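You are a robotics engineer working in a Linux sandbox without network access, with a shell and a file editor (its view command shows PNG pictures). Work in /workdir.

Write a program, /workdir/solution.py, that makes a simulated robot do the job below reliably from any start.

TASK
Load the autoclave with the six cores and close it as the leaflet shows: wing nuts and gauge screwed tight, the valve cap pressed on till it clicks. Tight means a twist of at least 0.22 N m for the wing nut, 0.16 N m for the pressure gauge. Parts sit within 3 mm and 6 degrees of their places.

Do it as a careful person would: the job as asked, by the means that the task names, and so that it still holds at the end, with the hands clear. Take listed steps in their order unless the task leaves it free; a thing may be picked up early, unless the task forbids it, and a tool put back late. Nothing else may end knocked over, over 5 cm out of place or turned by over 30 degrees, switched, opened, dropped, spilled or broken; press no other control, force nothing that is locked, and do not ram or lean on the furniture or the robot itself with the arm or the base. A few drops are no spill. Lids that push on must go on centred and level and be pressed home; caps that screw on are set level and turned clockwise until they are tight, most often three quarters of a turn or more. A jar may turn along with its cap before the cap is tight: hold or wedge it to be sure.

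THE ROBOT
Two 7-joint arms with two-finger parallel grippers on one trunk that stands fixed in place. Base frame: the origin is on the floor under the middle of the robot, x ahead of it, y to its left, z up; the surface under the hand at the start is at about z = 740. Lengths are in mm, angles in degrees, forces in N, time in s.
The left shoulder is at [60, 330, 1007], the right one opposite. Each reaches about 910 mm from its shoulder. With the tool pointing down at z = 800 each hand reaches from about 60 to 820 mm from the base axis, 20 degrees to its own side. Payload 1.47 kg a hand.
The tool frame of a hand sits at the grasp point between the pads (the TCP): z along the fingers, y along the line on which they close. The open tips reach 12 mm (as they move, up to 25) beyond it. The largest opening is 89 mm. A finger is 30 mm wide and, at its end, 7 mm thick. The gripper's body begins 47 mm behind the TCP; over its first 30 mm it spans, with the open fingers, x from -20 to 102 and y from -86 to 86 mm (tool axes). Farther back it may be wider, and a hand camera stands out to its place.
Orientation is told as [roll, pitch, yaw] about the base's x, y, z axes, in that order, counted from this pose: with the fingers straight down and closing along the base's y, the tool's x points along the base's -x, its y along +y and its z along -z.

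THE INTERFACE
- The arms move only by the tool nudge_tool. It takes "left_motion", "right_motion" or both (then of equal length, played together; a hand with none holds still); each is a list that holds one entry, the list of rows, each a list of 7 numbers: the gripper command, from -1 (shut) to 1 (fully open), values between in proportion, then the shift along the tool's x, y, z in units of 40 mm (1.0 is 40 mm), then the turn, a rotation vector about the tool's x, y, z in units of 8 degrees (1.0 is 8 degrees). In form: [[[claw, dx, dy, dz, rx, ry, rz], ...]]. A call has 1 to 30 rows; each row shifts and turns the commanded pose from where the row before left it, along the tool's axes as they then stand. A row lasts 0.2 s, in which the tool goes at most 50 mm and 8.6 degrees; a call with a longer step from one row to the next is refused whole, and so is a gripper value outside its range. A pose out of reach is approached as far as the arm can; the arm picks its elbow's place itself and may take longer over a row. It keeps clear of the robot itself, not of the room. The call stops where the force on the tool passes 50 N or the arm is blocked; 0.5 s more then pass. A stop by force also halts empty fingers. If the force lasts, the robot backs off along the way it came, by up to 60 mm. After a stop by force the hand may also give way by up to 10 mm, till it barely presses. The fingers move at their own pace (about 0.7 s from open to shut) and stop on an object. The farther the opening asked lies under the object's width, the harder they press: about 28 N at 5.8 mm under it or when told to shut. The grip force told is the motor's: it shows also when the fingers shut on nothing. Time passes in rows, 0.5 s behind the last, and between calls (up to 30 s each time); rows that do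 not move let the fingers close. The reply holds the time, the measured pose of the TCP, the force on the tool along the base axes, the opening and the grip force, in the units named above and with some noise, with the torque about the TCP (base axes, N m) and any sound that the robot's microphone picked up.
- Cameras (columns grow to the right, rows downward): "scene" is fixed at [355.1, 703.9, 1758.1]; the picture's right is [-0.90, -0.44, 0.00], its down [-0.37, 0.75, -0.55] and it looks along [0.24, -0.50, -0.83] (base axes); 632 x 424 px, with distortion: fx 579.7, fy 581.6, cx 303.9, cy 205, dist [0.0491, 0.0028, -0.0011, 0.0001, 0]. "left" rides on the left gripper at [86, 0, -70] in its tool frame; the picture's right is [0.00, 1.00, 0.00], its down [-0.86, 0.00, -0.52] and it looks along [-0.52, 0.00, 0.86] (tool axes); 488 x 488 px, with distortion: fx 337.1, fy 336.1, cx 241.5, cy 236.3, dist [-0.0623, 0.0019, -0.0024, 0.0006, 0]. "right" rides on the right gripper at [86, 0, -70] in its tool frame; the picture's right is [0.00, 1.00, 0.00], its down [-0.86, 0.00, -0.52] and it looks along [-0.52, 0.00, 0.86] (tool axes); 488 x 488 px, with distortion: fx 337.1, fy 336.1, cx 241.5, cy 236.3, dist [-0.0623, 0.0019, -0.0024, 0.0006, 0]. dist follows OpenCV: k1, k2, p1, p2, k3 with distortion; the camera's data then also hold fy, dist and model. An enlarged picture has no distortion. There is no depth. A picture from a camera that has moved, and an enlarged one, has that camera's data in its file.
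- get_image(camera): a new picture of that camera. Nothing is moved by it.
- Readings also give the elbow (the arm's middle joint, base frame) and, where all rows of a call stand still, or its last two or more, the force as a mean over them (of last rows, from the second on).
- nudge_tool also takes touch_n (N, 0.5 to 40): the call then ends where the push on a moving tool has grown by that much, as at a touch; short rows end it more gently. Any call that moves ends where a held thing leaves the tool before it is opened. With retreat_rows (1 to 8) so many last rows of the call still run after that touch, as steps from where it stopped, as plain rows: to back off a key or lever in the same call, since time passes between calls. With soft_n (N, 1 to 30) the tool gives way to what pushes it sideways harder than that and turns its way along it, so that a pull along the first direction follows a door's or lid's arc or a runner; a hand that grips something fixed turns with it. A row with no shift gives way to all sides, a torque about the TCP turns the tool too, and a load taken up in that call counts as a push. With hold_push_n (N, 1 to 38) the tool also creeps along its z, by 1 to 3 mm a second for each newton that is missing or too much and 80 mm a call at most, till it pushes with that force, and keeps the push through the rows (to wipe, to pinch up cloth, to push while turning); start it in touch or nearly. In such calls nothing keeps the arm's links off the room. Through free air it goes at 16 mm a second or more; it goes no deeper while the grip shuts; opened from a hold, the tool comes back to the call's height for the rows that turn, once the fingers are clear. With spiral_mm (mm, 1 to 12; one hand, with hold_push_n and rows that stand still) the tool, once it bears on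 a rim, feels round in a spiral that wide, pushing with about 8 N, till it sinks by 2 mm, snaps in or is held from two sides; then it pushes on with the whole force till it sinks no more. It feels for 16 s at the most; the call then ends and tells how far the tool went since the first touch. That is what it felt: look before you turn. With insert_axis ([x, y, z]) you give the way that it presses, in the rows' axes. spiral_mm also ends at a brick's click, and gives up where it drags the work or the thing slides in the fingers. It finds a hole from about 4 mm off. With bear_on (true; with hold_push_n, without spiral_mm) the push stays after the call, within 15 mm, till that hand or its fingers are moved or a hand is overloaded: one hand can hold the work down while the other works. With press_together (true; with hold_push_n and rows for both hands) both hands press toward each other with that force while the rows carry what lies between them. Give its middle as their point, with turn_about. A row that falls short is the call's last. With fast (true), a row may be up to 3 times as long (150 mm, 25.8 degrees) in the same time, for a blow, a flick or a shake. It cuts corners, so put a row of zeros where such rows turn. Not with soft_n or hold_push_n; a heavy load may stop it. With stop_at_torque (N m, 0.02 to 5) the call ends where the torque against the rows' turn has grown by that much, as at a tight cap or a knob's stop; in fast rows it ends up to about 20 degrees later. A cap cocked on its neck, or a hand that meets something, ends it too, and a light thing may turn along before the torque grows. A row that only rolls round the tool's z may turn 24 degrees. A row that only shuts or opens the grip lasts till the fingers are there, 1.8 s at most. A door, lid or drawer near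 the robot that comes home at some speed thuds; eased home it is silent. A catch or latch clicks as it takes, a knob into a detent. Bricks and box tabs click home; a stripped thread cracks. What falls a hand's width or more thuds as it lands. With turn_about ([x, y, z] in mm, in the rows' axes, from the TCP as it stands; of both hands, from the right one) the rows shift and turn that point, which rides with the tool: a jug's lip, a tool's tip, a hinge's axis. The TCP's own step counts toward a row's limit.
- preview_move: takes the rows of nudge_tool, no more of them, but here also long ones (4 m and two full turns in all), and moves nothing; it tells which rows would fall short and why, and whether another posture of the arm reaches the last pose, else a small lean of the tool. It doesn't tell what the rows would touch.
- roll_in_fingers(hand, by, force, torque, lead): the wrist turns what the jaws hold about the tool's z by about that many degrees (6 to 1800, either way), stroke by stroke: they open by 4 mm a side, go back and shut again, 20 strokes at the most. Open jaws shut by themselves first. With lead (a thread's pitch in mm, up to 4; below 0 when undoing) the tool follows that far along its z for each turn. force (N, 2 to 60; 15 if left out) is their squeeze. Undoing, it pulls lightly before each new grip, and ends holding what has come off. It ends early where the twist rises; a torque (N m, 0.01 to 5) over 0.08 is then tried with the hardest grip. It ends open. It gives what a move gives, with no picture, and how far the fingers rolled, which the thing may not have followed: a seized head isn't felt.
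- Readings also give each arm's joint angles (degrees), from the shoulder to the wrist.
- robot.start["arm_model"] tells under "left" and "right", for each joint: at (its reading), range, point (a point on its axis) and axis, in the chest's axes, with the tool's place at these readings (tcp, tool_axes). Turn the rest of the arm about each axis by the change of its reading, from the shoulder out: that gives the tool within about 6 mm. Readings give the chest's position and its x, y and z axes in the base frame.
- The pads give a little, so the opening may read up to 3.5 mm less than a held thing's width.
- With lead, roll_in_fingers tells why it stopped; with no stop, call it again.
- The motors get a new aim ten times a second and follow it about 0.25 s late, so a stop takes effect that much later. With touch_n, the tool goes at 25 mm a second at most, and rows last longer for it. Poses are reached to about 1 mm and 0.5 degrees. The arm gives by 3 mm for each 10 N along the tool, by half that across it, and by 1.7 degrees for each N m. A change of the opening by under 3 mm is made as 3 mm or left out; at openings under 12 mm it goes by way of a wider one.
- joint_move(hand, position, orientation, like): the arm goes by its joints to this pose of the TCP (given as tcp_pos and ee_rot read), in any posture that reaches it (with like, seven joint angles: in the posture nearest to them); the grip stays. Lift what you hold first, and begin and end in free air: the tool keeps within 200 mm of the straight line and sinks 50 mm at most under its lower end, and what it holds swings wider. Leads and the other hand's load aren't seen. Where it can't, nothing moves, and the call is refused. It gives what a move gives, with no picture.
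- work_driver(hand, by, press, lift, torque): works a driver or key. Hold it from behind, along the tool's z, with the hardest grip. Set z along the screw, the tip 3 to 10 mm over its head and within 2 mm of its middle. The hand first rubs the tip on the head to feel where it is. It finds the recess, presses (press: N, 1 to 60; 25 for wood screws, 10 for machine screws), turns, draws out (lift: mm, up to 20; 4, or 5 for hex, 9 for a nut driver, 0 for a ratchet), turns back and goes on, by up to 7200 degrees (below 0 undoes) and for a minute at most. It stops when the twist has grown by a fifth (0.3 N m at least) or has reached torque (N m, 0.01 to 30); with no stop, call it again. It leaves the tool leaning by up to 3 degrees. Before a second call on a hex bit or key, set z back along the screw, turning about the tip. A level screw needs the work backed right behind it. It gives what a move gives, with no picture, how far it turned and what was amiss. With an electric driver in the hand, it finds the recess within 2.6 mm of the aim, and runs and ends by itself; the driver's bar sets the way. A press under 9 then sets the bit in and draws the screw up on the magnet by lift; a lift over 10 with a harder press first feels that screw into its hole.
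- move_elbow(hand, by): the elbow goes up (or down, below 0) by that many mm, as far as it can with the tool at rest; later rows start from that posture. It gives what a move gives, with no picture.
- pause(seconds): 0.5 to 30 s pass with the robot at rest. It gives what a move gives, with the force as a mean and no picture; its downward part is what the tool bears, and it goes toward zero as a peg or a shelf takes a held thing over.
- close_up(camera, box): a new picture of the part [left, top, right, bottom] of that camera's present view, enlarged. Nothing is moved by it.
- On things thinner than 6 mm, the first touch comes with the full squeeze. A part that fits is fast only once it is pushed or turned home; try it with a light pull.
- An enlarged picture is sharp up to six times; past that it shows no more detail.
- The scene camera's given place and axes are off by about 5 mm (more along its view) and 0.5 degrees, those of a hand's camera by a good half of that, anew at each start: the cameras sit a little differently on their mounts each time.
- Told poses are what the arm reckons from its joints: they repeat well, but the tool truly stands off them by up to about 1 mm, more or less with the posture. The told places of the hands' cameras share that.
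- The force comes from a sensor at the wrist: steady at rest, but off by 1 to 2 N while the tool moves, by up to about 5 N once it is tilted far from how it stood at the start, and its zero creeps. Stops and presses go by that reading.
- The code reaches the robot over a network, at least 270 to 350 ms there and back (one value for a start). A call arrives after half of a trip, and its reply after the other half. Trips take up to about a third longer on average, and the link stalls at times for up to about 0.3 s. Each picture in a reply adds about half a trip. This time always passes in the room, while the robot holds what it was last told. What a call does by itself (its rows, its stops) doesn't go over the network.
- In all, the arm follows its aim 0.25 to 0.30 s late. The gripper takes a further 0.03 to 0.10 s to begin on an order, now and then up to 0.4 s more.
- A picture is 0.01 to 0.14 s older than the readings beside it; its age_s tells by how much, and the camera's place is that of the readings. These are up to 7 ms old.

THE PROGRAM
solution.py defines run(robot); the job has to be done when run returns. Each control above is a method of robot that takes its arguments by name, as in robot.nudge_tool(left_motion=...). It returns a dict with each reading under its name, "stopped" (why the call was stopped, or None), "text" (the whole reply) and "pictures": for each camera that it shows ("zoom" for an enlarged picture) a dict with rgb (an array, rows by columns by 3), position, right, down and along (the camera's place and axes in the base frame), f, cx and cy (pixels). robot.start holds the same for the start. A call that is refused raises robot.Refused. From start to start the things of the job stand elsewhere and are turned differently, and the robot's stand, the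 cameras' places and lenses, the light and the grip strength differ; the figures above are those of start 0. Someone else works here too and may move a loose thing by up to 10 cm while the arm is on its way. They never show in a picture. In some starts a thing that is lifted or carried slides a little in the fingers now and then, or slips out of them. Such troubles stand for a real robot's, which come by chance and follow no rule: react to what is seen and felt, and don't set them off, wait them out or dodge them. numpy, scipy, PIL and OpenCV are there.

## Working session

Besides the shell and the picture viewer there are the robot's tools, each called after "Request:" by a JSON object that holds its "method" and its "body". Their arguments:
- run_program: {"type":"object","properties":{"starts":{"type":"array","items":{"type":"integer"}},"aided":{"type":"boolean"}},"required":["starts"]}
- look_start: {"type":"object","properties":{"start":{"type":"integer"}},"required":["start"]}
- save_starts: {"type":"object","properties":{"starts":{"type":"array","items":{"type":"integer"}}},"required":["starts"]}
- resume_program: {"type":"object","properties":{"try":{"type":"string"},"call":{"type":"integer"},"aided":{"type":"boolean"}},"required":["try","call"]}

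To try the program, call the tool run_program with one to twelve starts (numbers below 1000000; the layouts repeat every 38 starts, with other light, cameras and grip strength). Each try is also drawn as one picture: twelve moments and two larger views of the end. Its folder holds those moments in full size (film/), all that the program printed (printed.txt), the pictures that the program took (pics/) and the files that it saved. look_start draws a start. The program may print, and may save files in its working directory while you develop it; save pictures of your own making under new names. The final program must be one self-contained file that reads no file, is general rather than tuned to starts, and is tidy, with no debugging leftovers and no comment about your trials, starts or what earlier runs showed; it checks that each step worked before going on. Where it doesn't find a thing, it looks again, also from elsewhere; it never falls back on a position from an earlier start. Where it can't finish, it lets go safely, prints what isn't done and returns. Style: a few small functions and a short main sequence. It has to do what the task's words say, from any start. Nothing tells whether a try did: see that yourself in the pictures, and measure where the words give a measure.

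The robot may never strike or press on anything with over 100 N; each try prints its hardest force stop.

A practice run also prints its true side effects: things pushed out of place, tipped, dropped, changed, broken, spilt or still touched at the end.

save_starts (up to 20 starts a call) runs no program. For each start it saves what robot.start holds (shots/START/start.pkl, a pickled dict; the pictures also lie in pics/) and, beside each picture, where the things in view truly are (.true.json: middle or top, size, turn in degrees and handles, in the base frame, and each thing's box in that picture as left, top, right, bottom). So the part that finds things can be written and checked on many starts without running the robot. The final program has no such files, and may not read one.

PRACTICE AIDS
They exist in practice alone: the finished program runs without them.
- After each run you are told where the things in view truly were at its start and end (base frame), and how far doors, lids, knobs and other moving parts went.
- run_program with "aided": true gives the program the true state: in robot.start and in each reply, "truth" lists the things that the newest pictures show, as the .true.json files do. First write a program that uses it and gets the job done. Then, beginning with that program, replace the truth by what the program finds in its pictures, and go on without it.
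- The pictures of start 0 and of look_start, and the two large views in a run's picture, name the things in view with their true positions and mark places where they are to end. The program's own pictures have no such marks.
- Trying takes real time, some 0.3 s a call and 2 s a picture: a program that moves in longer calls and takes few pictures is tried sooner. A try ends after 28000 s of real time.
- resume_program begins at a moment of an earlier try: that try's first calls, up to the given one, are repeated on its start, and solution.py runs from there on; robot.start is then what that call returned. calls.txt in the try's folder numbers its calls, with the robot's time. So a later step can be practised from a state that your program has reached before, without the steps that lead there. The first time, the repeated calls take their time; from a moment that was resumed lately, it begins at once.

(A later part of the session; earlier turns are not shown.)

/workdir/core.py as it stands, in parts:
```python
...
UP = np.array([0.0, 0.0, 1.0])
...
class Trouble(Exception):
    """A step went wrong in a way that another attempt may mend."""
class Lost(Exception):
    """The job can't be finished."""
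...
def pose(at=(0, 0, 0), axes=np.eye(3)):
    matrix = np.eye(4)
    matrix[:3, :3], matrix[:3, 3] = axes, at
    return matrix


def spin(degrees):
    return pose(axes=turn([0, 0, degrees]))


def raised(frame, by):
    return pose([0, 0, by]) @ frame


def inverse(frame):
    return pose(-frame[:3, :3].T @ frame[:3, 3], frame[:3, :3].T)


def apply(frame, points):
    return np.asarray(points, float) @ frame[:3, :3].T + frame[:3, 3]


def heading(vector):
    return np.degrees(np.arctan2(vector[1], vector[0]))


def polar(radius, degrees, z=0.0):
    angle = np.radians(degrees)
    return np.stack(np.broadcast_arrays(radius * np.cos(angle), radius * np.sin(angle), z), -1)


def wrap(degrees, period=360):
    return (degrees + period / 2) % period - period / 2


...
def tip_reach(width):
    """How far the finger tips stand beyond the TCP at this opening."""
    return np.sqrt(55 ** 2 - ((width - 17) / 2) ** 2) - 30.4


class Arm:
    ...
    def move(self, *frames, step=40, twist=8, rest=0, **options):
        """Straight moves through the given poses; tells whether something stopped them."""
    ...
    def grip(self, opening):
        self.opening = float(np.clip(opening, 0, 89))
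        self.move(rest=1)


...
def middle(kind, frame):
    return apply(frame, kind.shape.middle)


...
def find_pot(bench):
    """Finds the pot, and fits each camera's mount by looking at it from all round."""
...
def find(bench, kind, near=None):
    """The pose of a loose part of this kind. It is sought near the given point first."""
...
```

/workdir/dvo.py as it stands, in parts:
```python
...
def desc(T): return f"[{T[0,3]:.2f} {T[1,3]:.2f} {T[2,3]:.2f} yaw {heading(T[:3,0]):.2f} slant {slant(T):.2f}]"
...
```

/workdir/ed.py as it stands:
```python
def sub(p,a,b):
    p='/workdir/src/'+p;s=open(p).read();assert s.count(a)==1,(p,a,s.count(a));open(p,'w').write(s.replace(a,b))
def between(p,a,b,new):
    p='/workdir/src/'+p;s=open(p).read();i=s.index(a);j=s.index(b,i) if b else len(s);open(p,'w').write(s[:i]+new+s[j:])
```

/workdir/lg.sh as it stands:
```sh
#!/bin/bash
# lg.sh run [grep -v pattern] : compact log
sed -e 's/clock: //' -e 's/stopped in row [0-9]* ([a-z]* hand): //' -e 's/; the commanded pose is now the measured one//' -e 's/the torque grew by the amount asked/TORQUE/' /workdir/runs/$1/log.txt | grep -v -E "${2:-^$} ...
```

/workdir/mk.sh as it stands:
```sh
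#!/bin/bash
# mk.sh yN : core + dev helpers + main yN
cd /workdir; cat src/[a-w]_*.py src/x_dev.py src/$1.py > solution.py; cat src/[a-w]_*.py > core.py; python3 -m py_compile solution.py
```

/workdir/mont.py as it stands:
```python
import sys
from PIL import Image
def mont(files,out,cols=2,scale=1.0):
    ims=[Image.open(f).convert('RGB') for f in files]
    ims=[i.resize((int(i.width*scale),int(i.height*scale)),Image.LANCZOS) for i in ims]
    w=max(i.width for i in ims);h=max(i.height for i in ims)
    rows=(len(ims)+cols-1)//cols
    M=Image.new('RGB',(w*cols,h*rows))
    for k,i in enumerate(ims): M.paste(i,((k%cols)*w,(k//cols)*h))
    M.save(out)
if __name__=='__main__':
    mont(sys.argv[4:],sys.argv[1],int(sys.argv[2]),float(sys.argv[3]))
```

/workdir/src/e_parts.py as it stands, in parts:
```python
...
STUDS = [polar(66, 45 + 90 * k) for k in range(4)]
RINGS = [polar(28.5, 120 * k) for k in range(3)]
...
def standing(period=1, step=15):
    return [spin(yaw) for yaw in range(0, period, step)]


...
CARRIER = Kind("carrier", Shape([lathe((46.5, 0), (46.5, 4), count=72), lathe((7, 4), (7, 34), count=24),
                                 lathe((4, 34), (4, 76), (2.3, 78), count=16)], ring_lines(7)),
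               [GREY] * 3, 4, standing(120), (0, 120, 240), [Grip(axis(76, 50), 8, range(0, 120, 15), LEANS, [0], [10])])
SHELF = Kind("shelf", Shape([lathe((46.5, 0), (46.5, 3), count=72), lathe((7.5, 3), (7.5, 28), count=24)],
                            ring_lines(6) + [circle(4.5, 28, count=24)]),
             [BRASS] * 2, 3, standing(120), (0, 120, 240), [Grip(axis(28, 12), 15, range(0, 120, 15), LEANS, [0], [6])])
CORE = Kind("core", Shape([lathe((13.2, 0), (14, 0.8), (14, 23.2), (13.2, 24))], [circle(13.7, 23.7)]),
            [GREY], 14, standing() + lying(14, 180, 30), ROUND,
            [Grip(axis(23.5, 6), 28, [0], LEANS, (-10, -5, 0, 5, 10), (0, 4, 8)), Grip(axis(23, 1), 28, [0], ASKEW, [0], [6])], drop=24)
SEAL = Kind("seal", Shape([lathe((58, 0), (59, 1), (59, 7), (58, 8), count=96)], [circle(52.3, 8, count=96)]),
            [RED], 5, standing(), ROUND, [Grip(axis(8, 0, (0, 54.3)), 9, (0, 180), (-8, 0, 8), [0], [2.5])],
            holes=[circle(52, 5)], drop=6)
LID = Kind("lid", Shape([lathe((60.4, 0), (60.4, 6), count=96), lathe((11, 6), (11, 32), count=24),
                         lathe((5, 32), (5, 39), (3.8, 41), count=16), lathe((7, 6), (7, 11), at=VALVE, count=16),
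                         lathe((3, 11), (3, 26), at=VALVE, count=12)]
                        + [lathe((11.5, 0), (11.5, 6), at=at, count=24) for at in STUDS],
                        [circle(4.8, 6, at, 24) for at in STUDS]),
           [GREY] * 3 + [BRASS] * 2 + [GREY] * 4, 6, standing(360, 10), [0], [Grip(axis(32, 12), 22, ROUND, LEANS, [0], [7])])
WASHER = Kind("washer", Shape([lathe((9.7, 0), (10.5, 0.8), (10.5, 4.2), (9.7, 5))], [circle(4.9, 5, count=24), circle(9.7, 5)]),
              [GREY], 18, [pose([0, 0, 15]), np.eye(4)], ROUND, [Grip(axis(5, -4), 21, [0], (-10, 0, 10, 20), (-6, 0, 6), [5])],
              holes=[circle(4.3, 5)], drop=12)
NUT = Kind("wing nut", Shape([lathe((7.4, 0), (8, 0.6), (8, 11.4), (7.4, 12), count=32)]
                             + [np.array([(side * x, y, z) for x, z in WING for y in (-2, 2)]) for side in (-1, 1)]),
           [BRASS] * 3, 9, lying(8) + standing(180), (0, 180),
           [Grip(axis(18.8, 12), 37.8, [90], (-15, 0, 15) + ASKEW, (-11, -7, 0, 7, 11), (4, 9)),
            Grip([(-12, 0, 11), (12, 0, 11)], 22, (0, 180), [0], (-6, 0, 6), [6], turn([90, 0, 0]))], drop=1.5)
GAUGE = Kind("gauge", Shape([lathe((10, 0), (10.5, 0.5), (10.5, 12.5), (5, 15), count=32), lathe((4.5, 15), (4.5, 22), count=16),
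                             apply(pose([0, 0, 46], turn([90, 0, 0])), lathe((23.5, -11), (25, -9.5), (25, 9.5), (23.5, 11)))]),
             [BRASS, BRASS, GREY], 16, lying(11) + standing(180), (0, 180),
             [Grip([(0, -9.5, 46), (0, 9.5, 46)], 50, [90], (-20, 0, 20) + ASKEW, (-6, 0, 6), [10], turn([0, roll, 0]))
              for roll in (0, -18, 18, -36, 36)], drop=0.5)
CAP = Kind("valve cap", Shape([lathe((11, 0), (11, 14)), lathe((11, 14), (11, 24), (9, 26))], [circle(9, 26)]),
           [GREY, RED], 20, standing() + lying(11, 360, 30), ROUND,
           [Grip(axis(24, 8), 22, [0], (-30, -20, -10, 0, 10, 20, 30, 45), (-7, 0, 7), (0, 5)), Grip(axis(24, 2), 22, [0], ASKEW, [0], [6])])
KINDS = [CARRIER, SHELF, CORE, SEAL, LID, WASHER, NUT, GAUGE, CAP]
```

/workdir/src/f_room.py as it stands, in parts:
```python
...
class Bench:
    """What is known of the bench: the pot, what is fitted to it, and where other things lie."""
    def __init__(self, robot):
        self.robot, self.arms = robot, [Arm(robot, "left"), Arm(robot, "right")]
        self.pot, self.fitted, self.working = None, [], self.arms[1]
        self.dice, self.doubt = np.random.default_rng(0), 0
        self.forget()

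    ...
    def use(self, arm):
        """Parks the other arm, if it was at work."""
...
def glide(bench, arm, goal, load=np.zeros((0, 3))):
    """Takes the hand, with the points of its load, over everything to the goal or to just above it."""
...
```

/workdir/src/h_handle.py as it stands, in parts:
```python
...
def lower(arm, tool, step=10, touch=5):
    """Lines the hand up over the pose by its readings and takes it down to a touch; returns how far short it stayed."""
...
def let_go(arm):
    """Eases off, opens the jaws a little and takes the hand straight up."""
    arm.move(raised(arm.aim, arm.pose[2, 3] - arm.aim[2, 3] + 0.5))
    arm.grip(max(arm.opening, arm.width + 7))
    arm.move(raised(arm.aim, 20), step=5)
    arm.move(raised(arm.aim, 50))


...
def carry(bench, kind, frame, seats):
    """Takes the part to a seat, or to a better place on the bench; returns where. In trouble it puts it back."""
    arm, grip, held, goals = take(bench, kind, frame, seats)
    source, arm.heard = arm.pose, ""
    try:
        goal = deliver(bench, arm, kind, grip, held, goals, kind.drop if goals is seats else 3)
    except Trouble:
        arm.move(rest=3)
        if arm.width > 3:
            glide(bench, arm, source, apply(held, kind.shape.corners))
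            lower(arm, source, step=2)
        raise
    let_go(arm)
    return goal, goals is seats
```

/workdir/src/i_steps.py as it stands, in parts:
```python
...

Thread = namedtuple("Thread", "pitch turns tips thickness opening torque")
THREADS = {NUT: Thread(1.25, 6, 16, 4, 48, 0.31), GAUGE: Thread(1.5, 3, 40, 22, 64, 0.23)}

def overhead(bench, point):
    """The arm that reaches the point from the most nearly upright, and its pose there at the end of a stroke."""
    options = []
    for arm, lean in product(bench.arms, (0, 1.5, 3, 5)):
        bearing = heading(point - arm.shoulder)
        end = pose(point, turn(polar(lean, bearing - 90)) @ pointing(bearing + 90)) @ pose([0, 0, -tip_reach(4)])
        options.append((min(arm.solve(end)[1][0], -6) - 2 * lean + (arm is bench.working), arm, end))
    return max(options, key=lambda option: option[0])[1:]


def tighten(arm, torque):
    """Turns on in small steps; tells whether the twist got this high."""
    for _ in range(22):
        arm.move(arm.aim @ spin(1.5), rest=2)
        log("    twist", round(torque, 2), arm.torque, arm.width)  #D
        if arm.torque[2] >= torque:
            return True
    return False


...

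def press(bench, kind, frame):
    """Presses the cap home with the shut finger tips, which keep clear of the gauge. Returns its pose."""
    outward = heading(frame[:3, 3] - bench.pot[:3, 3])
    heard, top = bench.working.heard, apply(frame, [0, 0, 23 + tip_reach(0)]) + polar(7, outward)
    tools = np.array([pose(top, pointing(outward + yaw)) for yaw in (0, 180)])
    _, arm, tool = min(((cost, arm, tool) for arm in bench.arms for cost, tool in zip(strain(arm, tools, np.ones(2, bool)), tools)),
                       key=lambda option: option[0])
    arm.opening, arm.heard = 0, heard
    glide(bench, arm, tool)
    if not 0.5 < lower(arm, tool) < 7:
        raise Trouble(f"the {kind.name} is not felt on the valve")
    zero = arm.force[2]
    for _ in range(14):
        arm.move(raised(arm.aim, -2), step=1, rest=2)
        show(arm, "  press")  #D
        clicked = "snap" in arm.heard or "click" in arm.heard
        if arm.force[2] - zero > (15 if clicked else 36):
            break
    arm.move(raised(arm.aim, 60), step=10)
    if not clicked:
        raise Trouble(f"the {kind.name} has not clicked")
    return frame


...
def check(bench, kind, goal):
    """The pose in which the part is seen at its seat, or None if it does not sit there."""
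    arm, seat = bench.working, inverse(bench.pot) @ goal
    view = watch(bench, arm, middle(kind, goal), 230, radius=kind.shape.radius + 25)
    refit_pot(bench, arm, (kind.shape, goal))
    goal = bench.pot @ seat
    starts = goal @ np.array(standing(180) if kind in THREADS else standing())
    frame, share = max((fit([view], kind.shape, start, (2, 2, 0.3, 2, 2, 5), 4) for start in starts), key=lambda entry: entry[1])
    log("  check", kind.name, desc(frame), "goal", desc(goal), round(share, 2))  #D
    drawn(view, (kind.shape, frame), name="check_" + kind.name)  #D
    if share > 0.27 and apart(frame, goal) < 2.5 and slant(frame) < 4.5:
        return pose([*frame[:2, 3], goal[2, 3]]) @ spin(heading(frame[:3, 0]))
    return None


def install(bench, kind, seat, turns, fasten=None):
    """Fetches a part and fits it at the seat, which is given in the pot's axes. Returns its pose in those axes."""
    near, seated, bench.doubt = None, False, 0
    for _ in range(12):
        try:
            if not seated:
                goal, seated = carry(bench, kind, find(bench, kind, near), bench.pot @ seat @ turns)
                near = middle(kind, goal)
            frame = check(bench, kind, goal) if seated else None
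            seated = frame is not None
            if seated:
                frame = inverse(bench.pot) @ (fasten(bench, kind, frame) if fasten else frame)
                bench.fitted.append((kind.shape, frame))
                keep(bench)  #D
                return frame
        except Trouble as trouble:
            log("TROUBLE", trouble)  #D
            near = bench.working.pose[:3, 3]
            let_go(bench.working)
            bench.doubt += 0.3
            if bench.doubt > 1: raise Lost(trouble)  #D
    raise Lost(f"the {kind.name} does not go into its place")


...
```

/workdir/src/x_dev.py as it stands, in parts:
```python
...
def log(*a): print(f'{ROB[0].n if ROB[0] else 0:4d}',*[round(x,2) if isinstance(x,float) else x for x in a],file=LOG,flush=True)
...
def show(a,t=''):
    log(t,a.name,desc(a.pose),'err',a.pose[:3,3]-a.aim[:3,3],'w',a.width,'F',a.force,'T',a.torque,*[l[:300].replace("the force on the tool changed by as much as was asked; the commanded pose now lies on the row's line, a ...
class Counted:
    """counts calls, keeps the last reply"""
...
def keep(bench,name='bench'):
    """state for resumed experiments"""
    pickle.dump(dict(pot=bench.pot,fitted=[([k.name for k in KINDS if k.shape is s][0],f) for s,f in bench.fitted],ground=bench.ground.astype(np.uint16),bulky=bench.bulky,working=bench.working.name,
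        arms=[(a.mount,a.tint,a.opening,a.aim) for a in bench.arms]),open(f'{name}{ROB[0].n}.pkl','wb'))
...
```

```bash
cd /workdir && cp -r src src_bak5 && cat > /tmp/e1.py <<'EOF'
from ed import *
between('i_steps.py','Thread = namedtuple','def overhead','''Thread = namedtuple("Thread", "pitch home tips thickness opening torque")
THREADS = {NUT: Thread(1.25, 19, 16, 4, 48, 0.4), GAUGE: Thread(1.5, 40, 40, 22, 64, 0.34)}


''')
between('i_steps.py','def tighten','def press','''def tighten(arm, limit, torque):
    """Creeps round by up to so many degrees; tells whether the twist, read at rest, got this high."""
    while limit > 0:
        before = arm.aim
        if arm.move(before @ spin(25), twist=1, stop_at_torque=max(0.05, torque - max(0, arm.torque[2]))):
            show(arm, "    creep")  #D
            for _ in range(4):
                arm.move(arm.aim @ spin(1), rest=2)
                log("    twist", round(torque, 2), arm.torque, arm.width)  #D
                if arm.torque[2] >= torque:
                    return True
        limit -= max(4, wrap(heading(before[:3, 1]) - heading(arm.aim[:3, 1])))
        log("    crept", round(limit), arm.torque, arm.width)  #D
    return False


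def screw(bench, kind, seat, tight):
    """Turns a part by its flat faces, half a turn at a time, until it is nearly home or tight. Its seat follows."""
    thread = THREADS[kind]
    arm, end = overhead(bench, apply(bench.pot @ seat, [0, 0, thread.tips]))
    left, arm.opening = wrap(heading((bench.pot @ seat)[:3, 0]) - heading(end[:3, 1]), 180) + 90, thread.opening
    glide(bench, arm, end @ spin(-left))
    if lower(arm, end @ spin(-left)) > 3:
        raise Trouble(f"the hand does not get down to the {kind.name}")
    rubs = False
    for _ in range(24):
        start, zero = arm.aim, arm.torque[2]
        arm.grip(0)
        if abs(arm.width - thread.thickness) > 2.5:
            raise Trouble(f"the jaws have missed the {kind.name}")
        free = min(left, (seat[2, 3] - thread.home) / thread.pitch * 360 - 60)
        if free > 5 and not rubs:
            rubs = arm.move(start @ spin(free / 2), start @ spin(free), twist=12, stop_at_torque=0.12)
            done = not tight and (rubs or free < left)
        else:
            done = not tight or tighten(arm, left - 10, zero + thread.torque)
        stroke = wrap(heading(start[:3, 1]) - heading(arm.aim[:3, 1]) - 90) + 90
        sunk = min(thread.pitch * stroke / 360, seat[2, 3] - thread.home)
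        seat[:], left, arm.opening = raised(seat, -sunk) @ spin(-stroke), left - stroke, thread.opening
        show(arm, f"  stroke {stroke:.0f} z {seat[2, 3]:.2f}")  #D
        if done:
            log("  screwed", kind.name, tight, desc(seat), "to go", round((seat[2, 3] - thread.home) / thread.pitch * 360))  #D
            arm.move(arm.aim, raised(arm.aim, 40), step=10)
            return
        end, back = raised(end, -sunk), 180 * (left < 40)
        arm.move(arm.aim, *[end @ spin(-left - back * share) for share in (0, 0.5, 1)], twist=23.5)
        left += back
    raise Trouble(f"the {kind.name} does not get tight")


''')
between('i_steps.py','def press','    tools = np.array([pose(top','''def press(bench, kind, seat):
    """Presses the cap home with the shut finger tips, which keep clear of the gauge."""
    frame, heard = bench.pot @ seat, "".join(arm.heard for arm in bench.arms)
    outward = heading(frame[:3, 3] - bench.pot[:3, 3])
    top = apply(frame, [0, 0, 23 + tip_reach(0)]) + polar(7, outward)
''')
sub('i_steps.py','''        raise Trouble(f"the {kind.name} has not clicked")
    return frame
''','''        raise Trouble(f"the {kind.name} has not clicked")
''')
sub('h_handle.py','''    source, arm.heard = arm.pose, ""
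''','''    source = arm.pose
    for hand in bench.arms:
        hand.heard = ""
''')
between('i_steps.py','def install',None,'''def persist(step, bench, kind, *details):
    """Repeats a step that runs into trouble, each time a little differently."""
    bench.doubt, bench.near = 0, None
    while True:
        try:
            return step(bench, kind, *details)
        except Trouble as trouble:
            log("TROUBLE", trouble)  #D
            bench.doubt, bench.near = bench.doubt + 0.3, bench.working.pose[:3, 3]
            let_go(bench.working)
            if bench.doubt > 1.3: raise Lost(trouble)  #D
            if bench.doubt > 3:
                raise Lost(trouble) from None


def install(bench, kind, seats):
    """Fetches a part and sets it on one of the seats. These and the pose returned are in the pot's axes."""
    for _ in range(5):
        goal, seated = carry(bench, kind, find(bench, kind, bench.near), bench.pot @ seats)
        bench.near = middle(kind, goal)
        seat = check(bench, kind, goal) if seated else None
        if seat is not None:
            bench.fitted.append((kind.shape, seat))
            keep(bench)  #D
            return seat
    raise Trouble(f"the {kind.name} does not go into its place")


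def load_tray(bench, kind, seat, level):
    """Puts a tray into the pot and a core into each of its rings. Returns the tray's pose."""
    tray = persist(install, bench, kind, seat @ kind.turns)
    for ring in RINGS:
        persist(install, bench, CORE, tray @ pose(ring + level * UP) @ ANY_TURN)
    return tray


def assemble(bench):
    find_pot(bench)
    carrier = load_tray(bench, CARRIER, pose(-80 * UP), 4)
    load_tray(bench, SHELF, pose([*carrier[:2, 3], -46]), 3)
    persist(install, bench, SEAL, SEAL.turns)
    persist(install, bench, LID, pose(8 * UP) @ spin(-90) @ LID.turns)
    for stud in STUDS:
        persist(install, bench, WASHER, pose(stud + 14 * UP) @ ANY_TURN)
    nuts = []
    for stud in STUDS:
        nuts.append(persist(install, bench, NUT, pose(stud + 26.5 * UP) @ ANY_TURN))
        persist(screw, bench, NUT, nuts[-1], False)
    for nut in nuts[::2] + nuts[1::2]:
        persist(screw, bench, NUT, nut, True)
    persist(screw, bench, GAUGE, persist(install, bench, GAUGE, pose(44.5 * UP) @ ANY_TURN), True)
    persist(press, bench, CAP, persist(install, bench, CAP, pose(polar(36, -90, 20.5)) @ ANY_TURN))
''')
sub('i_steps.py','''    """The pose in which the part is seen at its seat, or None if it does not sit there."""''','''    """The pose, in the pot's axes, in which the part is seen at its goal, or None if it does not sit there."""''')
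sub('i_steps.py','''        return pose([*frame[:2, 3], goal[2, 3]]) @ spin(heading(frame[:3, 0]))''','''        return inverse(bench.pot) @ pose([*frame[:2, 3], goal[2, 3]]) @ spin(heading(frame[:3, 0]))''')
sub('e_parts.py','''KINDS = [CARRIER, SHELF, CORE, SEAL, LID, WASHER, NUT, GAUGE, CAP]''','''ANY_TURN = np.array(standing(360, 7))
KINDS = [CARRIER, SHELF, CORE, SEAL, LID, WASHER, NUT, GAUGE, CAP]  #D''')
sub('f_room.py','self.dice, self.doubt = np.random.default_rng(0), 0','self.dice, self.doubt, self.near = np.random.default_rng(0), 0, None')
EOF
python3 /tmp/e1.py && cat > src/y9.py <<'EOF'


def run(robot):
    robot=Counted(robot);bench=Bench(robot)
    try:
        assemble(bench)
    except Lost as e:
        log('LOST',e);print('LOST',e)
    bench.use(bench.arms[0] if bench.working is bench.arms[1] else bench.arms[1])
EOF
./mk.sh y9; python3 truth.py 11; cat dvo.py | head -30
```

```text
lower carrier [773.0, 127.0, 779.0] [93.0, 93.0, 78.0] 45.0 0 [740.0, 818.0]
core shelf [571.0, 102.0, 754.0] [93.0, 93.0, 28.0] 72.0 0 [740.0, 768.0]
concrete core [508.0, 9.0, 752.0] [28.0, 28.0, 24.0] -20.0 0 [740.0, 764.0]
concrete core [453.0, 188.0, 752.0] [28.0, 28.0, 24.0] -66.0 0 [740.0, 764.0]
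concrete core [446.0, 22.0, 752.0] [28.0, 28.0, 24.0] -115.0 0 [740.0, 764.0]
concrete core [669.0, 117.0, 752.0] [28.0, 28.0, 24.0] 1.0 0 [740.0, 764.0]
concrete core [638.0, 256.0, 752.0] [28.0, 28.0, 24.0] -144.0 0 [740.0, 764.0]
concrete core [553.0, 285.0, 752.0] [28.0, 28.0, 24.0] 139.0 0 [740.0, 764.0]
red seal [767.0, 320.0, 744.0] [118.0, 118.0, 8.0] -81.0 0 [740.0, 748.0]
autoclave lid [836.0, -158.0, 760.0] [121.0, 121.0, 41.0] -4.0 0 [740.0, 781.0]
thick washer [500.0, -264.0, 757.0] [21.0, 21.0, 5.0] -81.0 0 [755.0, 760.0]
thick washer [508.0, -314.0, 757.0] [21.0, 21.0, 5.0] -81.0 0 [755.0, 760.0]
thick washer [516.0, -363.0, 757.0] [21.0, 21.0, 5.0] -81.0 0 [755.0, 760.0]
thick washer [524.0, -412.0, 757.0] [21.0, 21.0, 5.0] -81.0 0 [755.0, 760.0]
wing nut [715.0, -350.0, 748.0] [38.0, 16.0, 22.0] 170.0 90 [740.0, 756.0]
wing nut [425.0, -233.0, 748.0] [38.0, 16.0, 22.0] 70.0 90 [740.0, 756.0]
from core import *
import glob,pickle,json
from dv import load
from vis import save
np.set_printoptions(precision=2,suppress=True,linewidth=180)
def V(run,i,mount=np.eye(4)):
    f=glob.glob(f'runs/{run:03d}_*/pics/{i:03d}_*.png')[0];v=View(load(f),mount);v.raw=load(f)['rgb'];return v
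def draw(v,*sf,k=1):
    im=cv2.resize(getattr(v,'raw',v.rgb).astype(np.uint8),None,fx=k,fy=k,interpolation=cv2.INTER_CUBIC)
    for s,f in sf:
        for u in v.project(apply(f,s.outline(v,f)[0])):
            cv2.circle(im,tuple(np.round(((u+.5)*k-.5)*16).astype(int).tolist()),9,(0,255,0),-1,cv2.LINE_AA,4)
    return im
def desc(T): return f"[{T[0,3]:.2f} {T[1,3]:.2f} {T[2,3]:.2f} yaw {heading(T[:3,0]):.2f} slant {slant(T):.2f}]"
def vec(T): return np.r_[T[:3,3],Rotation.from_matrix(T[:3,:3]).as_rotvec(degrees=True)]
class Fake: mount=np.eye(4)
```

Request:
{"method": "run_program", "body": {"starts": [3,4]}}

```text
start 3: the program ran to its end; ended at 1292 s after 717 calls; force stops 0; side effects: none; picture: runs/030_start3/film.png
truly, at the start (base frame, mm): lower carrier middle [746.0, 103.0, 779.0], turned -67.0 degrees; core shelf middle [510.0, 213.0, 754.0], turned -30.0 degrees; concrete core middle [405.0, 314.0, 752.0], turned 107.0 degrees; concrete core middle [523.0, 481.0, 752.0], turned 154.0 degrees; concrete core middle [403.0, 120.0, 752.0], turned -94.0 degrees; concrete core middle [653.0, 393.0, 752.0], turned -37.0 degrees; concrete core middle [535.0, 422.0, 752.0], turned -136.0 degrees; concrete core middle [472.0, 346.0, 752.0], turned -171.0 degrees; red seal middle [666.0, 253.0, 744.0], turned -171.0 degrees; autoclave lid middle [604.0, -215.0, 760.0], turned 178.0 degrees; thick washer middle [433.0, -194.0, 757.0], turned -100.0 degrees; thick washer middle [424.0, -243.0, 757.0], turned -100.0 degrees; thick washer middle [416.0, -292.0, 757.0], turned -100.0 degrees; thick washer middle [407.0, -341.0, 757.0], turned -100.0 degrees; wing nut middle [461.0, 86.0, 748.0], turned 38.0 degrees; wing nut middle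 [493.0, 31.0, 748.0], turned 131.0 degrees
truly, at the end (base frame, mm): lower carrier middle [599.0, 8.0, 799.0], turned -90.0 degrees; core shelf middle [599.0, 8.0, 808.0], turned 29.0 degrees; concrete core middle [584.0, -15.0, 810.0], turned -108.0 degrees; concrete core middle [585.0, 33.0, 810.0], turned 54.0 degrees; concrete core middle [584.0, -15.0, 776.0], turned 118.0 degrees; concrete core middle [586.0, 31.0, 778.0], turned -163.0 degrees; concrete core middle [628.0, 8.0, 776.0], turned -172.0 degrees; concrete core middle [627.0, 8.0, 810.0], turned 140.0 degrees; red seal middle [598.0, 9.0, 844.0], turned -125.0 degrees; autoclave lid middle [599.0, 10.0, 868.0], turned -90.0 degrees; thick washer middle [551.0, -37.0, 856.0], turned -57.0 degrees; thick washer middle [552.0, 56.0, 856.0], turned 0.0 degrees; thick washer middle [645.0, -36.0, 856.0], turned 25.0 degrees; thick washer middle [644.0, 56.0, 856.0], turned 139.0 degrees; wing nut middle [645.0, 57.0, 877.0], turned 48.0 degrees; wing nut middle [493.0, 31.0, 748.0], turned 131.0 degrees
LOST the wing nut does not go down

start 4: the program ran to its end; ended at 884 s after 481 calls; force stops 0; side effects: none; picture: runs/030_start4/film.png
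truly, at the start (base frame, mm): lower carrier middle [734.0, 130.0, 779.0], turned 94.0 degrees; core shelf middle [437.0, -22.0, 754.0], turned -176.0 degrees; concrete core middle [631.0, 469.0, 752.0], turned 84.0 degrees; concrete core middle [517.0, 169.0, 752.0], turned -22.0 degrees; concrete core middle [570.0, 371.0, 752.0], turned -156.0 degrees; concrete core middle [461.0, 332.0, 752.0], turned -83.0 degrees; concrete core middle [398.0, 169.0, 752.0], turned -60.0 degrees; concrete core middle [733.0, 215.0, 752.0], turned -30.0 degrees; red seal middle [712.0, 323.0, 744.0], turned -100.0 degrees; autoclave lid middle [668.0, -238.0, 760.0], turned -86.0 degrees; thick washer middle [434.0, -145.0, 757.0], turned -92.0 degrees; thick washer middle [432.0, -194.0, 757.0], turned -92.0 degrees; thick washer middle [430.0, -244.0, 757.0], turned -92.0 degrees; thick washer middle [428.0, -294.0, 757.0], turned -92.0 degrees; wing nut middle [625.0, -113.0, 748.0], turned 47.0 degrees; wing nut middle [501.0, -375.0, 748.0], turned 129.0 degrees
truly, at the end (base frame, mm): lower carrier middle [599.0, 10.0, 799.0], turned 151.0 degrees; core shelf middle [600.0, 10.0, 808.0], turned -88.0 degrees; concrete core middle [585.0, -15.0, 809.0], turned 128.0 degrees; concrete core middle [584.0, 34.0, 810.0], turned 55.0 degrees; concrete core middle [586.0, -16.0, 776.0], turned 31.0 degrees; concrete core middle [587.0, -17.0, 833.0], turned -35.0 degrees; concrete core middle [624.0, 15.0, 780.0], turned -129.0 degrees; concrete core middle [595.0, 31.0, 780.0], turned 52.0 degrees; red seal middle [712.0, 323.0, 744.0], turned -100.0 degrees; autoclave lid middle [668.0, -238.0, 760.0], turned -86.0 degrees; thick washer middle [434.0, -145.0, 757.0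], turned -92.0 degrees; thick washer middle [432.0, -194.0, 757.0], turned -92.0 degrees; thick washer middle [430.0, -244.0, 757.0], turned -92.0 degrees; thick washer middle [428.0, -294.0, 757.0], turned -92.0 degrees; wing nut middle [625.0, -113.0, 748.0], turned 47.0 degrees; wing nut middle [501.0, -375.0, 748.0], turned 129.0 degrees
LOST the hand's move was cut short
```

```bash
cd /workdir; ./lg.sh 030_start4 'twist|stroke|off|miss|hover|inspect|pot |level|shut' 230 | head -70
```

```text
  50 calibrated right [598.0 10.2 840.0 sl0.1@-51 hx0.0] 0.87 [-0.9 1.5 -0.5 sl0.3@-39 hx-0.1]
  69 calibrated left [598.5 9.9 840.0 sl0.1@-36 hx0.2] 0.84 [-5.1 2.1 -2.3 sl0.1@87 hx-0.0]
  75   fit [734.5 130.0 739.5 sl0.2@-10 hx63.9] 0.8
  75 plan carrier left cost 0.24 of 53 direct tool [734.5 130.0 816.9 sl180.0@0 hx-116.1] in part [0.0 0.0 77.4 sl180.0@0 hx180.0]
  86   in hand [0.0 0.4 77.0 sl180.0@0 hx180.0] -> [0.3 -0.4 76.6 sl179.6@-173 hx-178.9] 0.77
  90   set: rise -3.0 gap -0.3 part [599.4 10.7 759.8 sl0.1@-81 hx120.2] goal [598.9 10.1 760.2 sl0.2@-36 hx120.2] left [599.2 10.1 836.4 sl179.5@110 hx-58.7] err [0. 0. 0.] w 8.1 F [ 0.1 -0.2 -1.5] T [0.04 0.03 0.02] 143.6 TOUCH
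  98   check carrier [599.6 10.0 759.9 sl0.6@-168 hx121.3] goal [598.3 10.5 759.8 sl0.2@-38 hx120.2] 0.87
 104   fit [732.7 215.7 739.0 sl0.7@-141 hx-3.0] 0.75
 104 plan core left cost 1.78 of 95 direct tool [729.8 229.5 776.0 sl170.0@-78 hx102.0] in part [-14.1 0.0 37.0 sl170.0@-0 hx180.0]
 124   fit [786.8 188.4 740.0 sl0.1@118 hx0.8] 0.77
 124 plan core left cost 1.82 of 79 direct tool [774.7 181.2 777.0 sl170.0@31 hx-149.2] in part [-14.1 -0.0 37.0 sl170.0@0 hx-180.0]
 135   in hand [-7.3 -0.3 39.4 sl170.2@-179 hx-179.9] -> [-5.6 -0.7 38.5 sl168.1@-180 hx178.6] 0.83
 139   set: rise 22.4 gap 20.9 part [585.5 34.2 785.0 sl0.2@86 hx111.6] goal [585.5 33.5 764.2 sl0.0@-43 hx111.5] left [589.5 21.5 821.6 sl168.3@110 hx-69.7] err [ 0.1   0.81 -1.51] w 27.6 F [-0.3 -0.6  0.7] T [ 0.06 -0.05 -0.01] 
 147   check core [584.0 34.5 763.9 sl0.8@135 hx111.1] goal [584.7 34.2 763.9 sl0.0@-9 hx111.3] 0.41
 156   fit [569.8 370.8 739.8 sl1.7@-80 hx0.6] 0.82
 156 plan core left cost 1.51 of 97 direct tool [558.3 364.0 772.8 sl170.0@31 hx30.6] in part [13.4 0.0 33.0 sl170.0@-180 hx180.0]
 167   in hand [7.5 0.1 34.6 sl170.0@0 hx180.0] -> [7.1 -1.2 34.8 sl168.6@-1 hx178.2] 0.79
 171   set: rise 23.5 gap 23.7 part [586.5 -15.2 787.9 sl0.4@-59 hx69.3] goal [586.3 -15.5 764.2 sl0.0@-66 hx69.2] left [590.7 -2.1 820.6 sl168.8@-113 hx-112.5] err [0.31 0.07 0.22] w 27.6 F [ 0.1  0.1 -0.2] T [-0.02  0.01  0.01] 
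 179   check core [586.4 -14.5 763.6 sl0.3@5 hx69.9] goal [585.7 -14.8 763.6 sl0.0@-57 hx69.3] 0.47
 185   fit [398.6 168.7 739.4 sl0.7@-128 hx-1.5] 0.77
 185 plan core right cost 1.5 of 188 direct tool [401.7 155.7 772.4 sl170.0@103 hx103.5] in part [13.4 0.0 33.0 sl170.0@180 hx180.0]
 198   in hand [6.7 0.5 35.2 sl169.7@1 hx-179.9] -> [6.6 -0.2 35.0 sl172.2@1 hx-179.7] 0.84
 202   set: rise 25.7 gap 24.8 part [626.5 10.5 788.9 sl0.0@165 hx177.1] goal [627.6 10.5 764.0 sl0.1@-11 hx177.2] right [615.2 10.9 822.7 sl172.2@-3 hx-2.6] err [-1.09  0.07 -0.85] w 27.6 F [0.1 0.3 0.7] T [-0.04  0.02  0.01] 368
 210   check core [628.5 9.5 764.4 sl0.8@-51 hx177.0] goal [627.8 10.1 764.4 sl0.0@-7 hx177.1] 0.37
 216   fit [437.0 -22.0 740.0 sl0.2@-171 hx34.1] 0.72
 216 plan shelf left cost 0.3 of 96 direct tool [437.0 -22.0 778.6 sl180.0@0 hx-145.9] in part [0.0 0.0 38.6 sl180.0@0 hx180.0]
 229   in hand [-0.1 0.7 39.0 sl179.6@-90 hx179.7] -> [1.2 -0.6 38.2 sl179.7@-180 hx178.9] 0.74
 233   set: rise -3.0 gap 2.1 part [600.6 9.6 796.4 sl0.3@-61 hx120.2] goal [600.2 9.6 794.3 sl0.3@-28 hx120.3] left [599.7 10.0 834.6 sl179.4@119 hx-60.9] err [0. 0. 0.] w 14.8 F [ 0.  -0.2 -1.1] T [ 0.03 -0.03  0.01] 431.6 TOUCH
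 241   check shelf [599.9 9.9 792.9 sl3.8@-156 hx124.8] goal [599.4 9.8 793.5 sl0.2@-30 hx120.2] 0.87
 247   fit [517.6 169.3 739.5 sl0.7@-129 hx1.4] 0.76
 247 plan core right cost 0.28 of 188 direct tool [506.8 162.7 768.6 sl170.0@31 hx31.4] in part [12.7 0.0 29.1 sl170.0@180 hx-180.0]
 260   in hand [8.0 -0.7 31.5 sl170.1@-0 hx179.8] -> [7.5 0.2 30.7 sl168.8@-2 hx178.7] 0.83
 263   set: rise -1.0 gap 1.8 part [584.1 33.2 799.1 sl0.1@90 hx-67.5] goal [583.9 32.9 797.2 sl0.0@102 hx-67.3] right [588.9 20.8 827.7 sl168.9@113 hx111.2] err [0. 0. 0.] w 27.6 F [ 0.5 -0.4  1.1] T [0.06 0.03 0.01] 492.7 TOUCH
 271   check core [583.8 32.7 796.8 sl2.2@99 hx-68.7] goal [583.8 33.0 797.0 sl0.1@115 hx-67.5] 0.47
 278   fit [631.2 469.4 739.0 sl0.7@-111 hx-2.8] 0.77
 278 plan core left cost 0.28 of 93 direct tool [642.5 475.2 768.1 sl170.0@-153 hx27.2] in part [-12.7 -0.0 29.1 sl170.0@0 hx180.0]
 289   in hand [-7.5 0.8 30.3 sl170.0@-178 hx179.9] -> [-7.7 0.8 28.9 sl168.3@179 hx179.1] 0.82
 292   set: rise 10.2 gap 9.8 part [587.6 -16.6 807.0 sl0.2@-178 hx-109.0] goal [587.9 -15.9 797.2 sl0.1@96 hx-109.2] left [591.2 -3.7 833.7 sl168.4@-108 hx70.0] err [-0.43 -0.72 -0.41] w 27.6 F [0.2 0.2 0. ] T [-0.03  0.04  0.02]
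 300   check core [585.0 -13.3 796.3 sl1.9@-137 hx-108.4] goal [587.7 -15.7 796.5 sl0.1@103 hx-109.2] 0.5
 312   fit [460.9 331.9 739.5 sl0.8@-125 hx-2.2] 0.76
 312 plan core left cost 0.28 of 155 direct tool [472.1 337.9 768.6 sl170.0@-152 hx27.8] in part [-12.7 0.0 29.1 sl170.0@-0 hx-180.0]
 323   in hand [-7.1 -0.2 30.9 sl170.0@-179 hx-179.7] -> [-7.6 1.0 29.3 sl168.5@179 hx-179.2] 0.81
 326   set: rise 18.6 gap 25.2 part [588.7 -16.4 822.4 sl0.2@-112 hx-102.1] goal [587.8 -16.0 797.2 sl0.1@93 hx-102.2] left [590.2 -3.2 849.6 sl168.7@-100 hx78.6] err [0. 0. 0.] w 28.1 F [0.3 0.2 0.3] T [-0.05  0.07  0.02] 620.5 T
 334   check core [587.8 -16.8 796.5 sl0.5@33 hx-103.2] goal [587.9 -15.9 796.4 sl0.1@94 hx-102.2] 0.21
 352   fit [580.3 694.7 755.4 sl90.0@58 hx148.0] 0.29
 390   fit [644.5 -672.6 751.6 sl90.0@-89 hx0.6] 0.16
 398   fit [412.4 712.2 753.5 sl90.0@-92 hx-1.8] 0.25
 404   fit [597.8 692.1 752.2 sl90.8@60 hx150.3] 0.42
 410   fit [456.6 713.8 751.5 sl79.9@-84 hx6.8] 0.39
 443 BLOCKED right [842.5 -44.8 939.1 sl148.9@21 hx20.2] err [0. 0. 0.] w 88.9 F [-1.8 -0.3  1.1] T [ 0.01 -0.18 -0.03] 824.8 right hand out of reach, approached as far as the arm can: row 24 (row 24: the arm is stretched; short b
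 443 TROUBLE the hand's move was cut short
 451 BLOCKED right [856.4 -62.5 877.9 sl148.9@18 hx18.4] err [0. 0. 0.] w 88.9 F [-1.5 -0.5  1.1] T [ 0.04 -0.16 -0.01] 838.0 right hand out of reach, approached as far as the arm can: row 7 (row 7: the arm is stretched; short by 
 451 TROUBLE the hand's move was cut short
 459 BLOCKED right [859.3 -70.9 876.2 sl148.8@18 hx18.0] err [0. 0. 0.] w 88.9 F [-1.6 -0.5  0.9] T [ 0.04 -0.16 -0.01] 849.8 right hand out of reach, approached as far as the arm can: row 7 (row 7: the arm is stretched; short by 
 459 TROUBLE the hand's move was cut short
 467 BLOCKED right [860.0 -74.1 875.8 sl148.9@18 hx17.5] err [0. 0. 0.] w 88.9 F [-1.7 -0.4  0.8] T [ 0.04 -0.19 -0.01] 861.7 right hand out of reach, approached as far as the arm can: row 7 (row 7: the arm is stretched; short by 
 467 TROUBLE the hand's move was cut short
 475 BLOCKED right [860.1 -75.6 875.1 sl149.1@18 hx18.1] err [0. 0. 0.] w 88.9 F [-1.4 -0.4  0.6] T [ 0.03 -0.15 -0.02] 873.8 right hand out of reach, approached as far as the arm can: row 7 (row 7: the arm is stretched; short by 
 475 TROUBLE the hand's move was cut short
 479 LOST the hand's move was cut short
```

```bash
cd /workdir && ./lg.sh 030_start3 'twist|off|miss|hover|inspect|pot |level|shut' 200 | awk '$1>=480' | head -90
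```

```text
 489   in hand [-0.0 0.5 19.6 sl179.9@-0 hx180.0] -> [-0.5 -0.3 20.2 sl178.7@78 hx178.3] 0.83
 492   set: rise 5.7 gap 5.6 part [645.0 -36.7 859.7 sl0.3@-1 hx-23.9] goal [645.0 -37.1 854.0 sl0.1@-45 hx-23.8] right [644.7 -36.7 879.9 sl178.7@87 hx154.4] err [ 0.08  0.44 -0.02] w 20.9 F [-0.6  1
 500   check washer [645.4 -36.1 854.2 sl1.3@85 hx-25.3] goal [645.5 -36.3 853.7 sl0.1@-51 hx-23.7] 0.73
 507   fit [454.6 94.0 747.1 sl89.9@-52 hx38.4] 0.88
 507 plan wing nut right cost 2.0 of 42 direct tool [468.5 76.5 766.7 sl179.9@-52 hx128.4] in part [0.0 -19.6 22.4 sl90.0@90 hx-129.3]
 520   in hand [22.9 -0.5 20.2 sl90.1@180 hx-90.1] -> [23.3 -0.4 19.9 sl88.8@179 hx-90.8] 0.83
 524   set: rise -3.0 gap 6.7 part [646.0 55.8 872.7 sl0.1@-178 hx-135.9] goal [644.5 55.7 865.9 sl0.1@-48 hx-136.0] right [631.7 70.4 895.6 sl88.8@-46 hx-11.8] err [0. 0. 0.] w 38.0 F [-1.   0.4  0.6
 527   in hand [23.3 -0.4 19.9 sl88.8@179 hx-90.8] -> [22.4 -0.3 19.8 sl87.1@179 hx-90.7] 0.83
 530   set: rise -3.0 gap 2.0 part [645.2 56.2 868.3 sl0.1@-57 hx-135.7] goal [643.7 57.2 866.2 sl0.1@-55 hx-135.8] right [630.6 71.1 889.7 sl87.2@-46 hx-32.3] err [0. 0. 0.] w 38.0 F [ 0.  -0.4  0.9]
 535 BLOCKED right [559.5 17.0 986.2 sl121.1@-73 hx106.3] err [0. 0. 0.] w 88.9 F [-0.2  1.  -0.1] T [-0.1  -0.02 -0.01] 985.6 right hand out of reach, approached as far as the arm can: row 8 (row 8: 
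 535 TROUBLE the hand's move was cut short
 549   fit [485.5 22.3 747.2 sl91.6@42 hx131.6] 0.94
 549 TROUBLE the wing nut lies where no hand can take it
 565   fit [416.1 8.1 747.0 sl89.9@-129 hx-38.8] 0.87
 565 plan wing nut left cost 1.82 of 69 direct tool [403.0 -8.2 769.4 sl145.1@51 hx51.2] in part [0.0 -22.4 20.9 sl125.0@90 hx-90.0]
 589   fit [433.9 57.5 746.6 sl89.5@-111 hx-21.6] 0.82
 589 plan wing nut right cost 1.55 of 76 direct tool [427.4 40.8 769.5 sl145.5@69 hx68.6] in part [0.0 -22.7 18.1 sl125.0@90 hx-90.0]
 600    !! the held thing left the tool
 600 BLOCKED right [441.1 47.3 867.1 sl151.4@73 hx73.4] err [0. 0. 0.] w 0.0 F [0.1 1.1 0.8] T [-0.21  0.01 -0.02] 1125.5 the held thing left the tool
 601 TROUBLE the hand's move was cut short
 612   fit [405.0 73.2 747.4 sl89.7@-8 hx82.4] 0.85
 612 plan wing nut left cost 2.05 of 54 direct tool [413.3 72.0 765.2 sl179.7@-8 hx-7.7] in part [0.0 17.7 8.4 sl90.0@-90 hx-102.7]
 623   in hand [-8.5 0.4 18.4 sl90.2@-0 hx-90.0] -> [-9.6 -0.2 16.8 sl90.8@-5 hx-95.3] 0.62
 627   in hand [-9.6 -0.2 16.8 sl90.8@-5 hx-95.3] -> [-9.8 -0.5 16.7 sl90.0@-5 hx-94.8] 0.6
 630   set: rise -3.0 gap 15.1 part [644.5 58.1 881.5 sl0.2@166 hx-17.0] goal [644.2 57.0 866.3 sl0.1@-68 hx-16.9] left [650.3 73.8 891.2 sl90.1@-115 hx155.7] err [0. 0. 0.] w 37.2 F [0.2 0.4 0.3] T [
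 633   in hand [-9.8 -0.5 16.7 sl90.0@-5 hx-94.8] -> [-11.0 -0.7 18.1 sl90.4@-0 hx-90.4] 0.75
 636   set: rise -3.0 gap 12.0 part [637.8 59.4 878.5 sl2.0@159 hx-13.1] goal [644.5 57.2 866.6 sl0.1@-75 hx-17.0] left [645.5 75.7 889.7 sl90.6@-119 hx166.8] err [0. 0. 0.] w 37.2 F [-0.5  3.   1.8] 
 639   in hand [-11.0 -0.7 18.1 sl90.4@-0 hx-90.4] -> [-10.9 -0.7 18.3 sl90.4@0 hx-89.7] 0.77
 642   set: rise -3.0 gap 13.0 part [635.4 58.9 879.6 sl2.3@164 hx-12.6] goal [644.5 57.0 866.7 sl0.1@-79 hx-17.0] left [643.4 75.2 890.8 sl91.0@-119 hx178.0] err [0. 0. 0.] w 37.2 F [ 0.  -0.2 -0.6] 
 645   in hand [-10.9 -0.7 18.3 sl90.4@0 hx-89.7] -> [-10.4 -1.0 17.5 sl89.7@1 hx-88.7] 0.79
 648   set: rise -3.0 gap 16.3 part [635.9 60.1 882.6 sl2.7@172 hx-11.2] goal [644.5 57.0 866.6 sl0.1@-79 hx-17.1] left [643.4 75.8 893.2 sl90.7@-120 hx178.5] err [0. 0. 0.] w 37.2 F [0.6 0.  0.4] T [
 651   in hand [-10.4 -1.0 17.5 sl89.7@1 hx-88.7] -> [-10.3 -0.9 17.3 sl89.4@1 hx-88.7] 0.83
 654   set: rise -3.0 gap 16.6 part [633.1 58.9 883.0 sl2.5@176 hx-12.1] goal [644.5 57.0 866.7 sl0.1@-84 hx-17.1] left [640.8 74.3 893.4 sl90.5@-120 hx173.2] err [0. 0. 0.] w 37.2 F [ 0.8  0.3 -0.3] 
 657   in hand [-10.3 -0.9 17.3 sl89.4@1 hx-88.7] -> [-10.1 -1.1 17.0 sl89.6@1 hx-88.8] 0.85
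 660   set: rise -3.0 gap 20.5 part [631.9 57.4 887.0 sl2.3@180 hx-12.4] goal [644.6 56.9 866.8 sl0.1@-83 hx-17.1] left [639.5 72.6 897.3 sl90.7@-121 hx-172.8] err [0. 0. 0.] w 37.2 F [ 2.2 -2.3 -2.2]
 663   in hand [-10.1 -1.1 17.0 sl89.6@1 hx-88.8] -> [-9.9 -1.3 16.9 sl89.6@1 hx-88.6] 0.84
 666   set: rise -3.0 gap 26.2 part [632.3 58.9 892.8 sl2.6@168 hx-12.2] goal [644.8 57.0 866.7 sl0.1@-89 hx-17.0] left [639.6 74.1 902.8 sl90.4@-121 hx169.5] err [0. 0. 0.] w 37.2 F [ 1.8 -1.4  0.6] 
 669   in hand [-9.9 -1.3 16.9 sl89.6@1 hx-88.6] -> [-9.8 -0.9 17.0 sl89.4@1 hx-88.7] 0.88
 672   set: rise -3.0 gap 26.7 part [631.4 59.7 893.3 sl1.8@180 hx-12.5] goal [644.4 57.3 866.8 sl0.1@-94 hx-17.0] left [639.3 74.7 903.2 sl90.3@-121 hx-171.7] err [0. 0. 0.] w 37.2 F [-1.7  0.2  2.1]
 675   in hand [-9.8 -0.9 17.0 sl89.4@1 hx-88.7] -> [-9.7 -1.3 16.9 sl89.5@1 hx-88.5] 0.81
 678   set: rise -3.0 gap 27.4 part [630.2 59.3 894.1 sl1.6@-178 hx-12.7] goal [644.7 56.8 866.9 sl0.1@-107 hx-17.0] left [637.8 74.4 903.9 sl90.4@-121 hx-123.1] err [0. 0. 0.] w 37.2 F [ 0.   0.1 -0.
 681   in hand [-9.7 -1.3 16.9 sl89.5@1 hx-88.5] -> [-10.0 -0.9 16.7 sl89.5@1 hx-88.6] 0.85
 684   set: rise -3.0 gap 29.7 part [630.4 59.9 896.2 sl1.5@-177 hx-12.6] goal [644.5 57.2 866.7 sl0.1@-112 hx-17.0] left [638.2 74.6 906.3 sl90.4@-121 hx-129.9] err [0. 0. 0.] w 37.2 F [-0.1  0.4 -1.
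 687   in hand [-10.0 -0.9 16.7 sl89.5@1 hx-88.6] -> [-10.4 -0.9 16.9 sl89.4@1 hx-88.7] 0.84
 690   set: rise -3.0 gap 30.8 part [629.2 58.6 897.3 sl1.7@-175 hx-13.1] goal [644.4 57.3 866.7 sl0.1@-115 hx-17.0] left [637.2 73.4 907.8 sl90.4@-122 hx-147.8] err [0. 0. 0.] w 37.2 F [-0.3  0.5 -0.
 693   in hand [-10.4 -0.9 16.9 sl89.4@1 hx-88.7] -> [-10.1 -1.1 16.9 sl89.4@1 hx-88.7] 0.82
 696   set: rise -3.0 gap 27.0 part [625.2 58.9 893.7 sl1.3@-178 hx-13.7] goal [644.6 56.9 866.8 sl0.1@-119 hx-17.0] left [633.3 73.8 903.8 sl90.2@-122 hx-95.4] err [0. 0. 0.] w 37.2 F [0.2 0.8 0.4] T
 699   in hand [-10.1 -1.1 16.9 sl89.4@1 hx-88.7] -> [-10.3 -1.2 17.1 sl89.2@1 hx-88.5] 0.81
 702   set: rise -3.0 gap 29.9 part [624.1 58.6 896.5 sl1.5@-168 hx-14.1] goal [644.7 57.0 866.8 sl0.1@-123 hx-17.1] left [632.4 73.6 906.9 sl90.3@-123 hx-93.3] err [0. 0. 0.] w 37.2 F [-0.4  0.  -1. 
 705   in hand [-10.3 -1.2 17.1 sl89.2@1 hx-88.5] -> [-10.2 -0.8 17.1 sl89.1@1 hx-88.5] 0.84
 711 TROUBLE the wing nut does not go down
 715 LOST the wing nut does not go down
```

```bash
cd /workdir && rm -f v/a.png; ls runs/030_start4/*check*; python3 mont.py v/a.png 4 0.5 runs/030_start4/*check_core.jpg runs/030_start4/*check_shelf.jpg runs/030_start3/*check_core.jpg | tail -1
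```

```text
runs/030_start4/0098_check_carrier.jpg
runs/030_start4/0147_check_core.jpg
runs/030_start4/0179_check_core.jpg
runs/030_start4/0210_check_core.jpg
runs/030_start4/0241_check_shelf.jpg
runs/030_start4/0271_check_core.jpg
runs/030_start4/0300_check_core.jpg
runs/030_start4/0334_check_core.jpg
```

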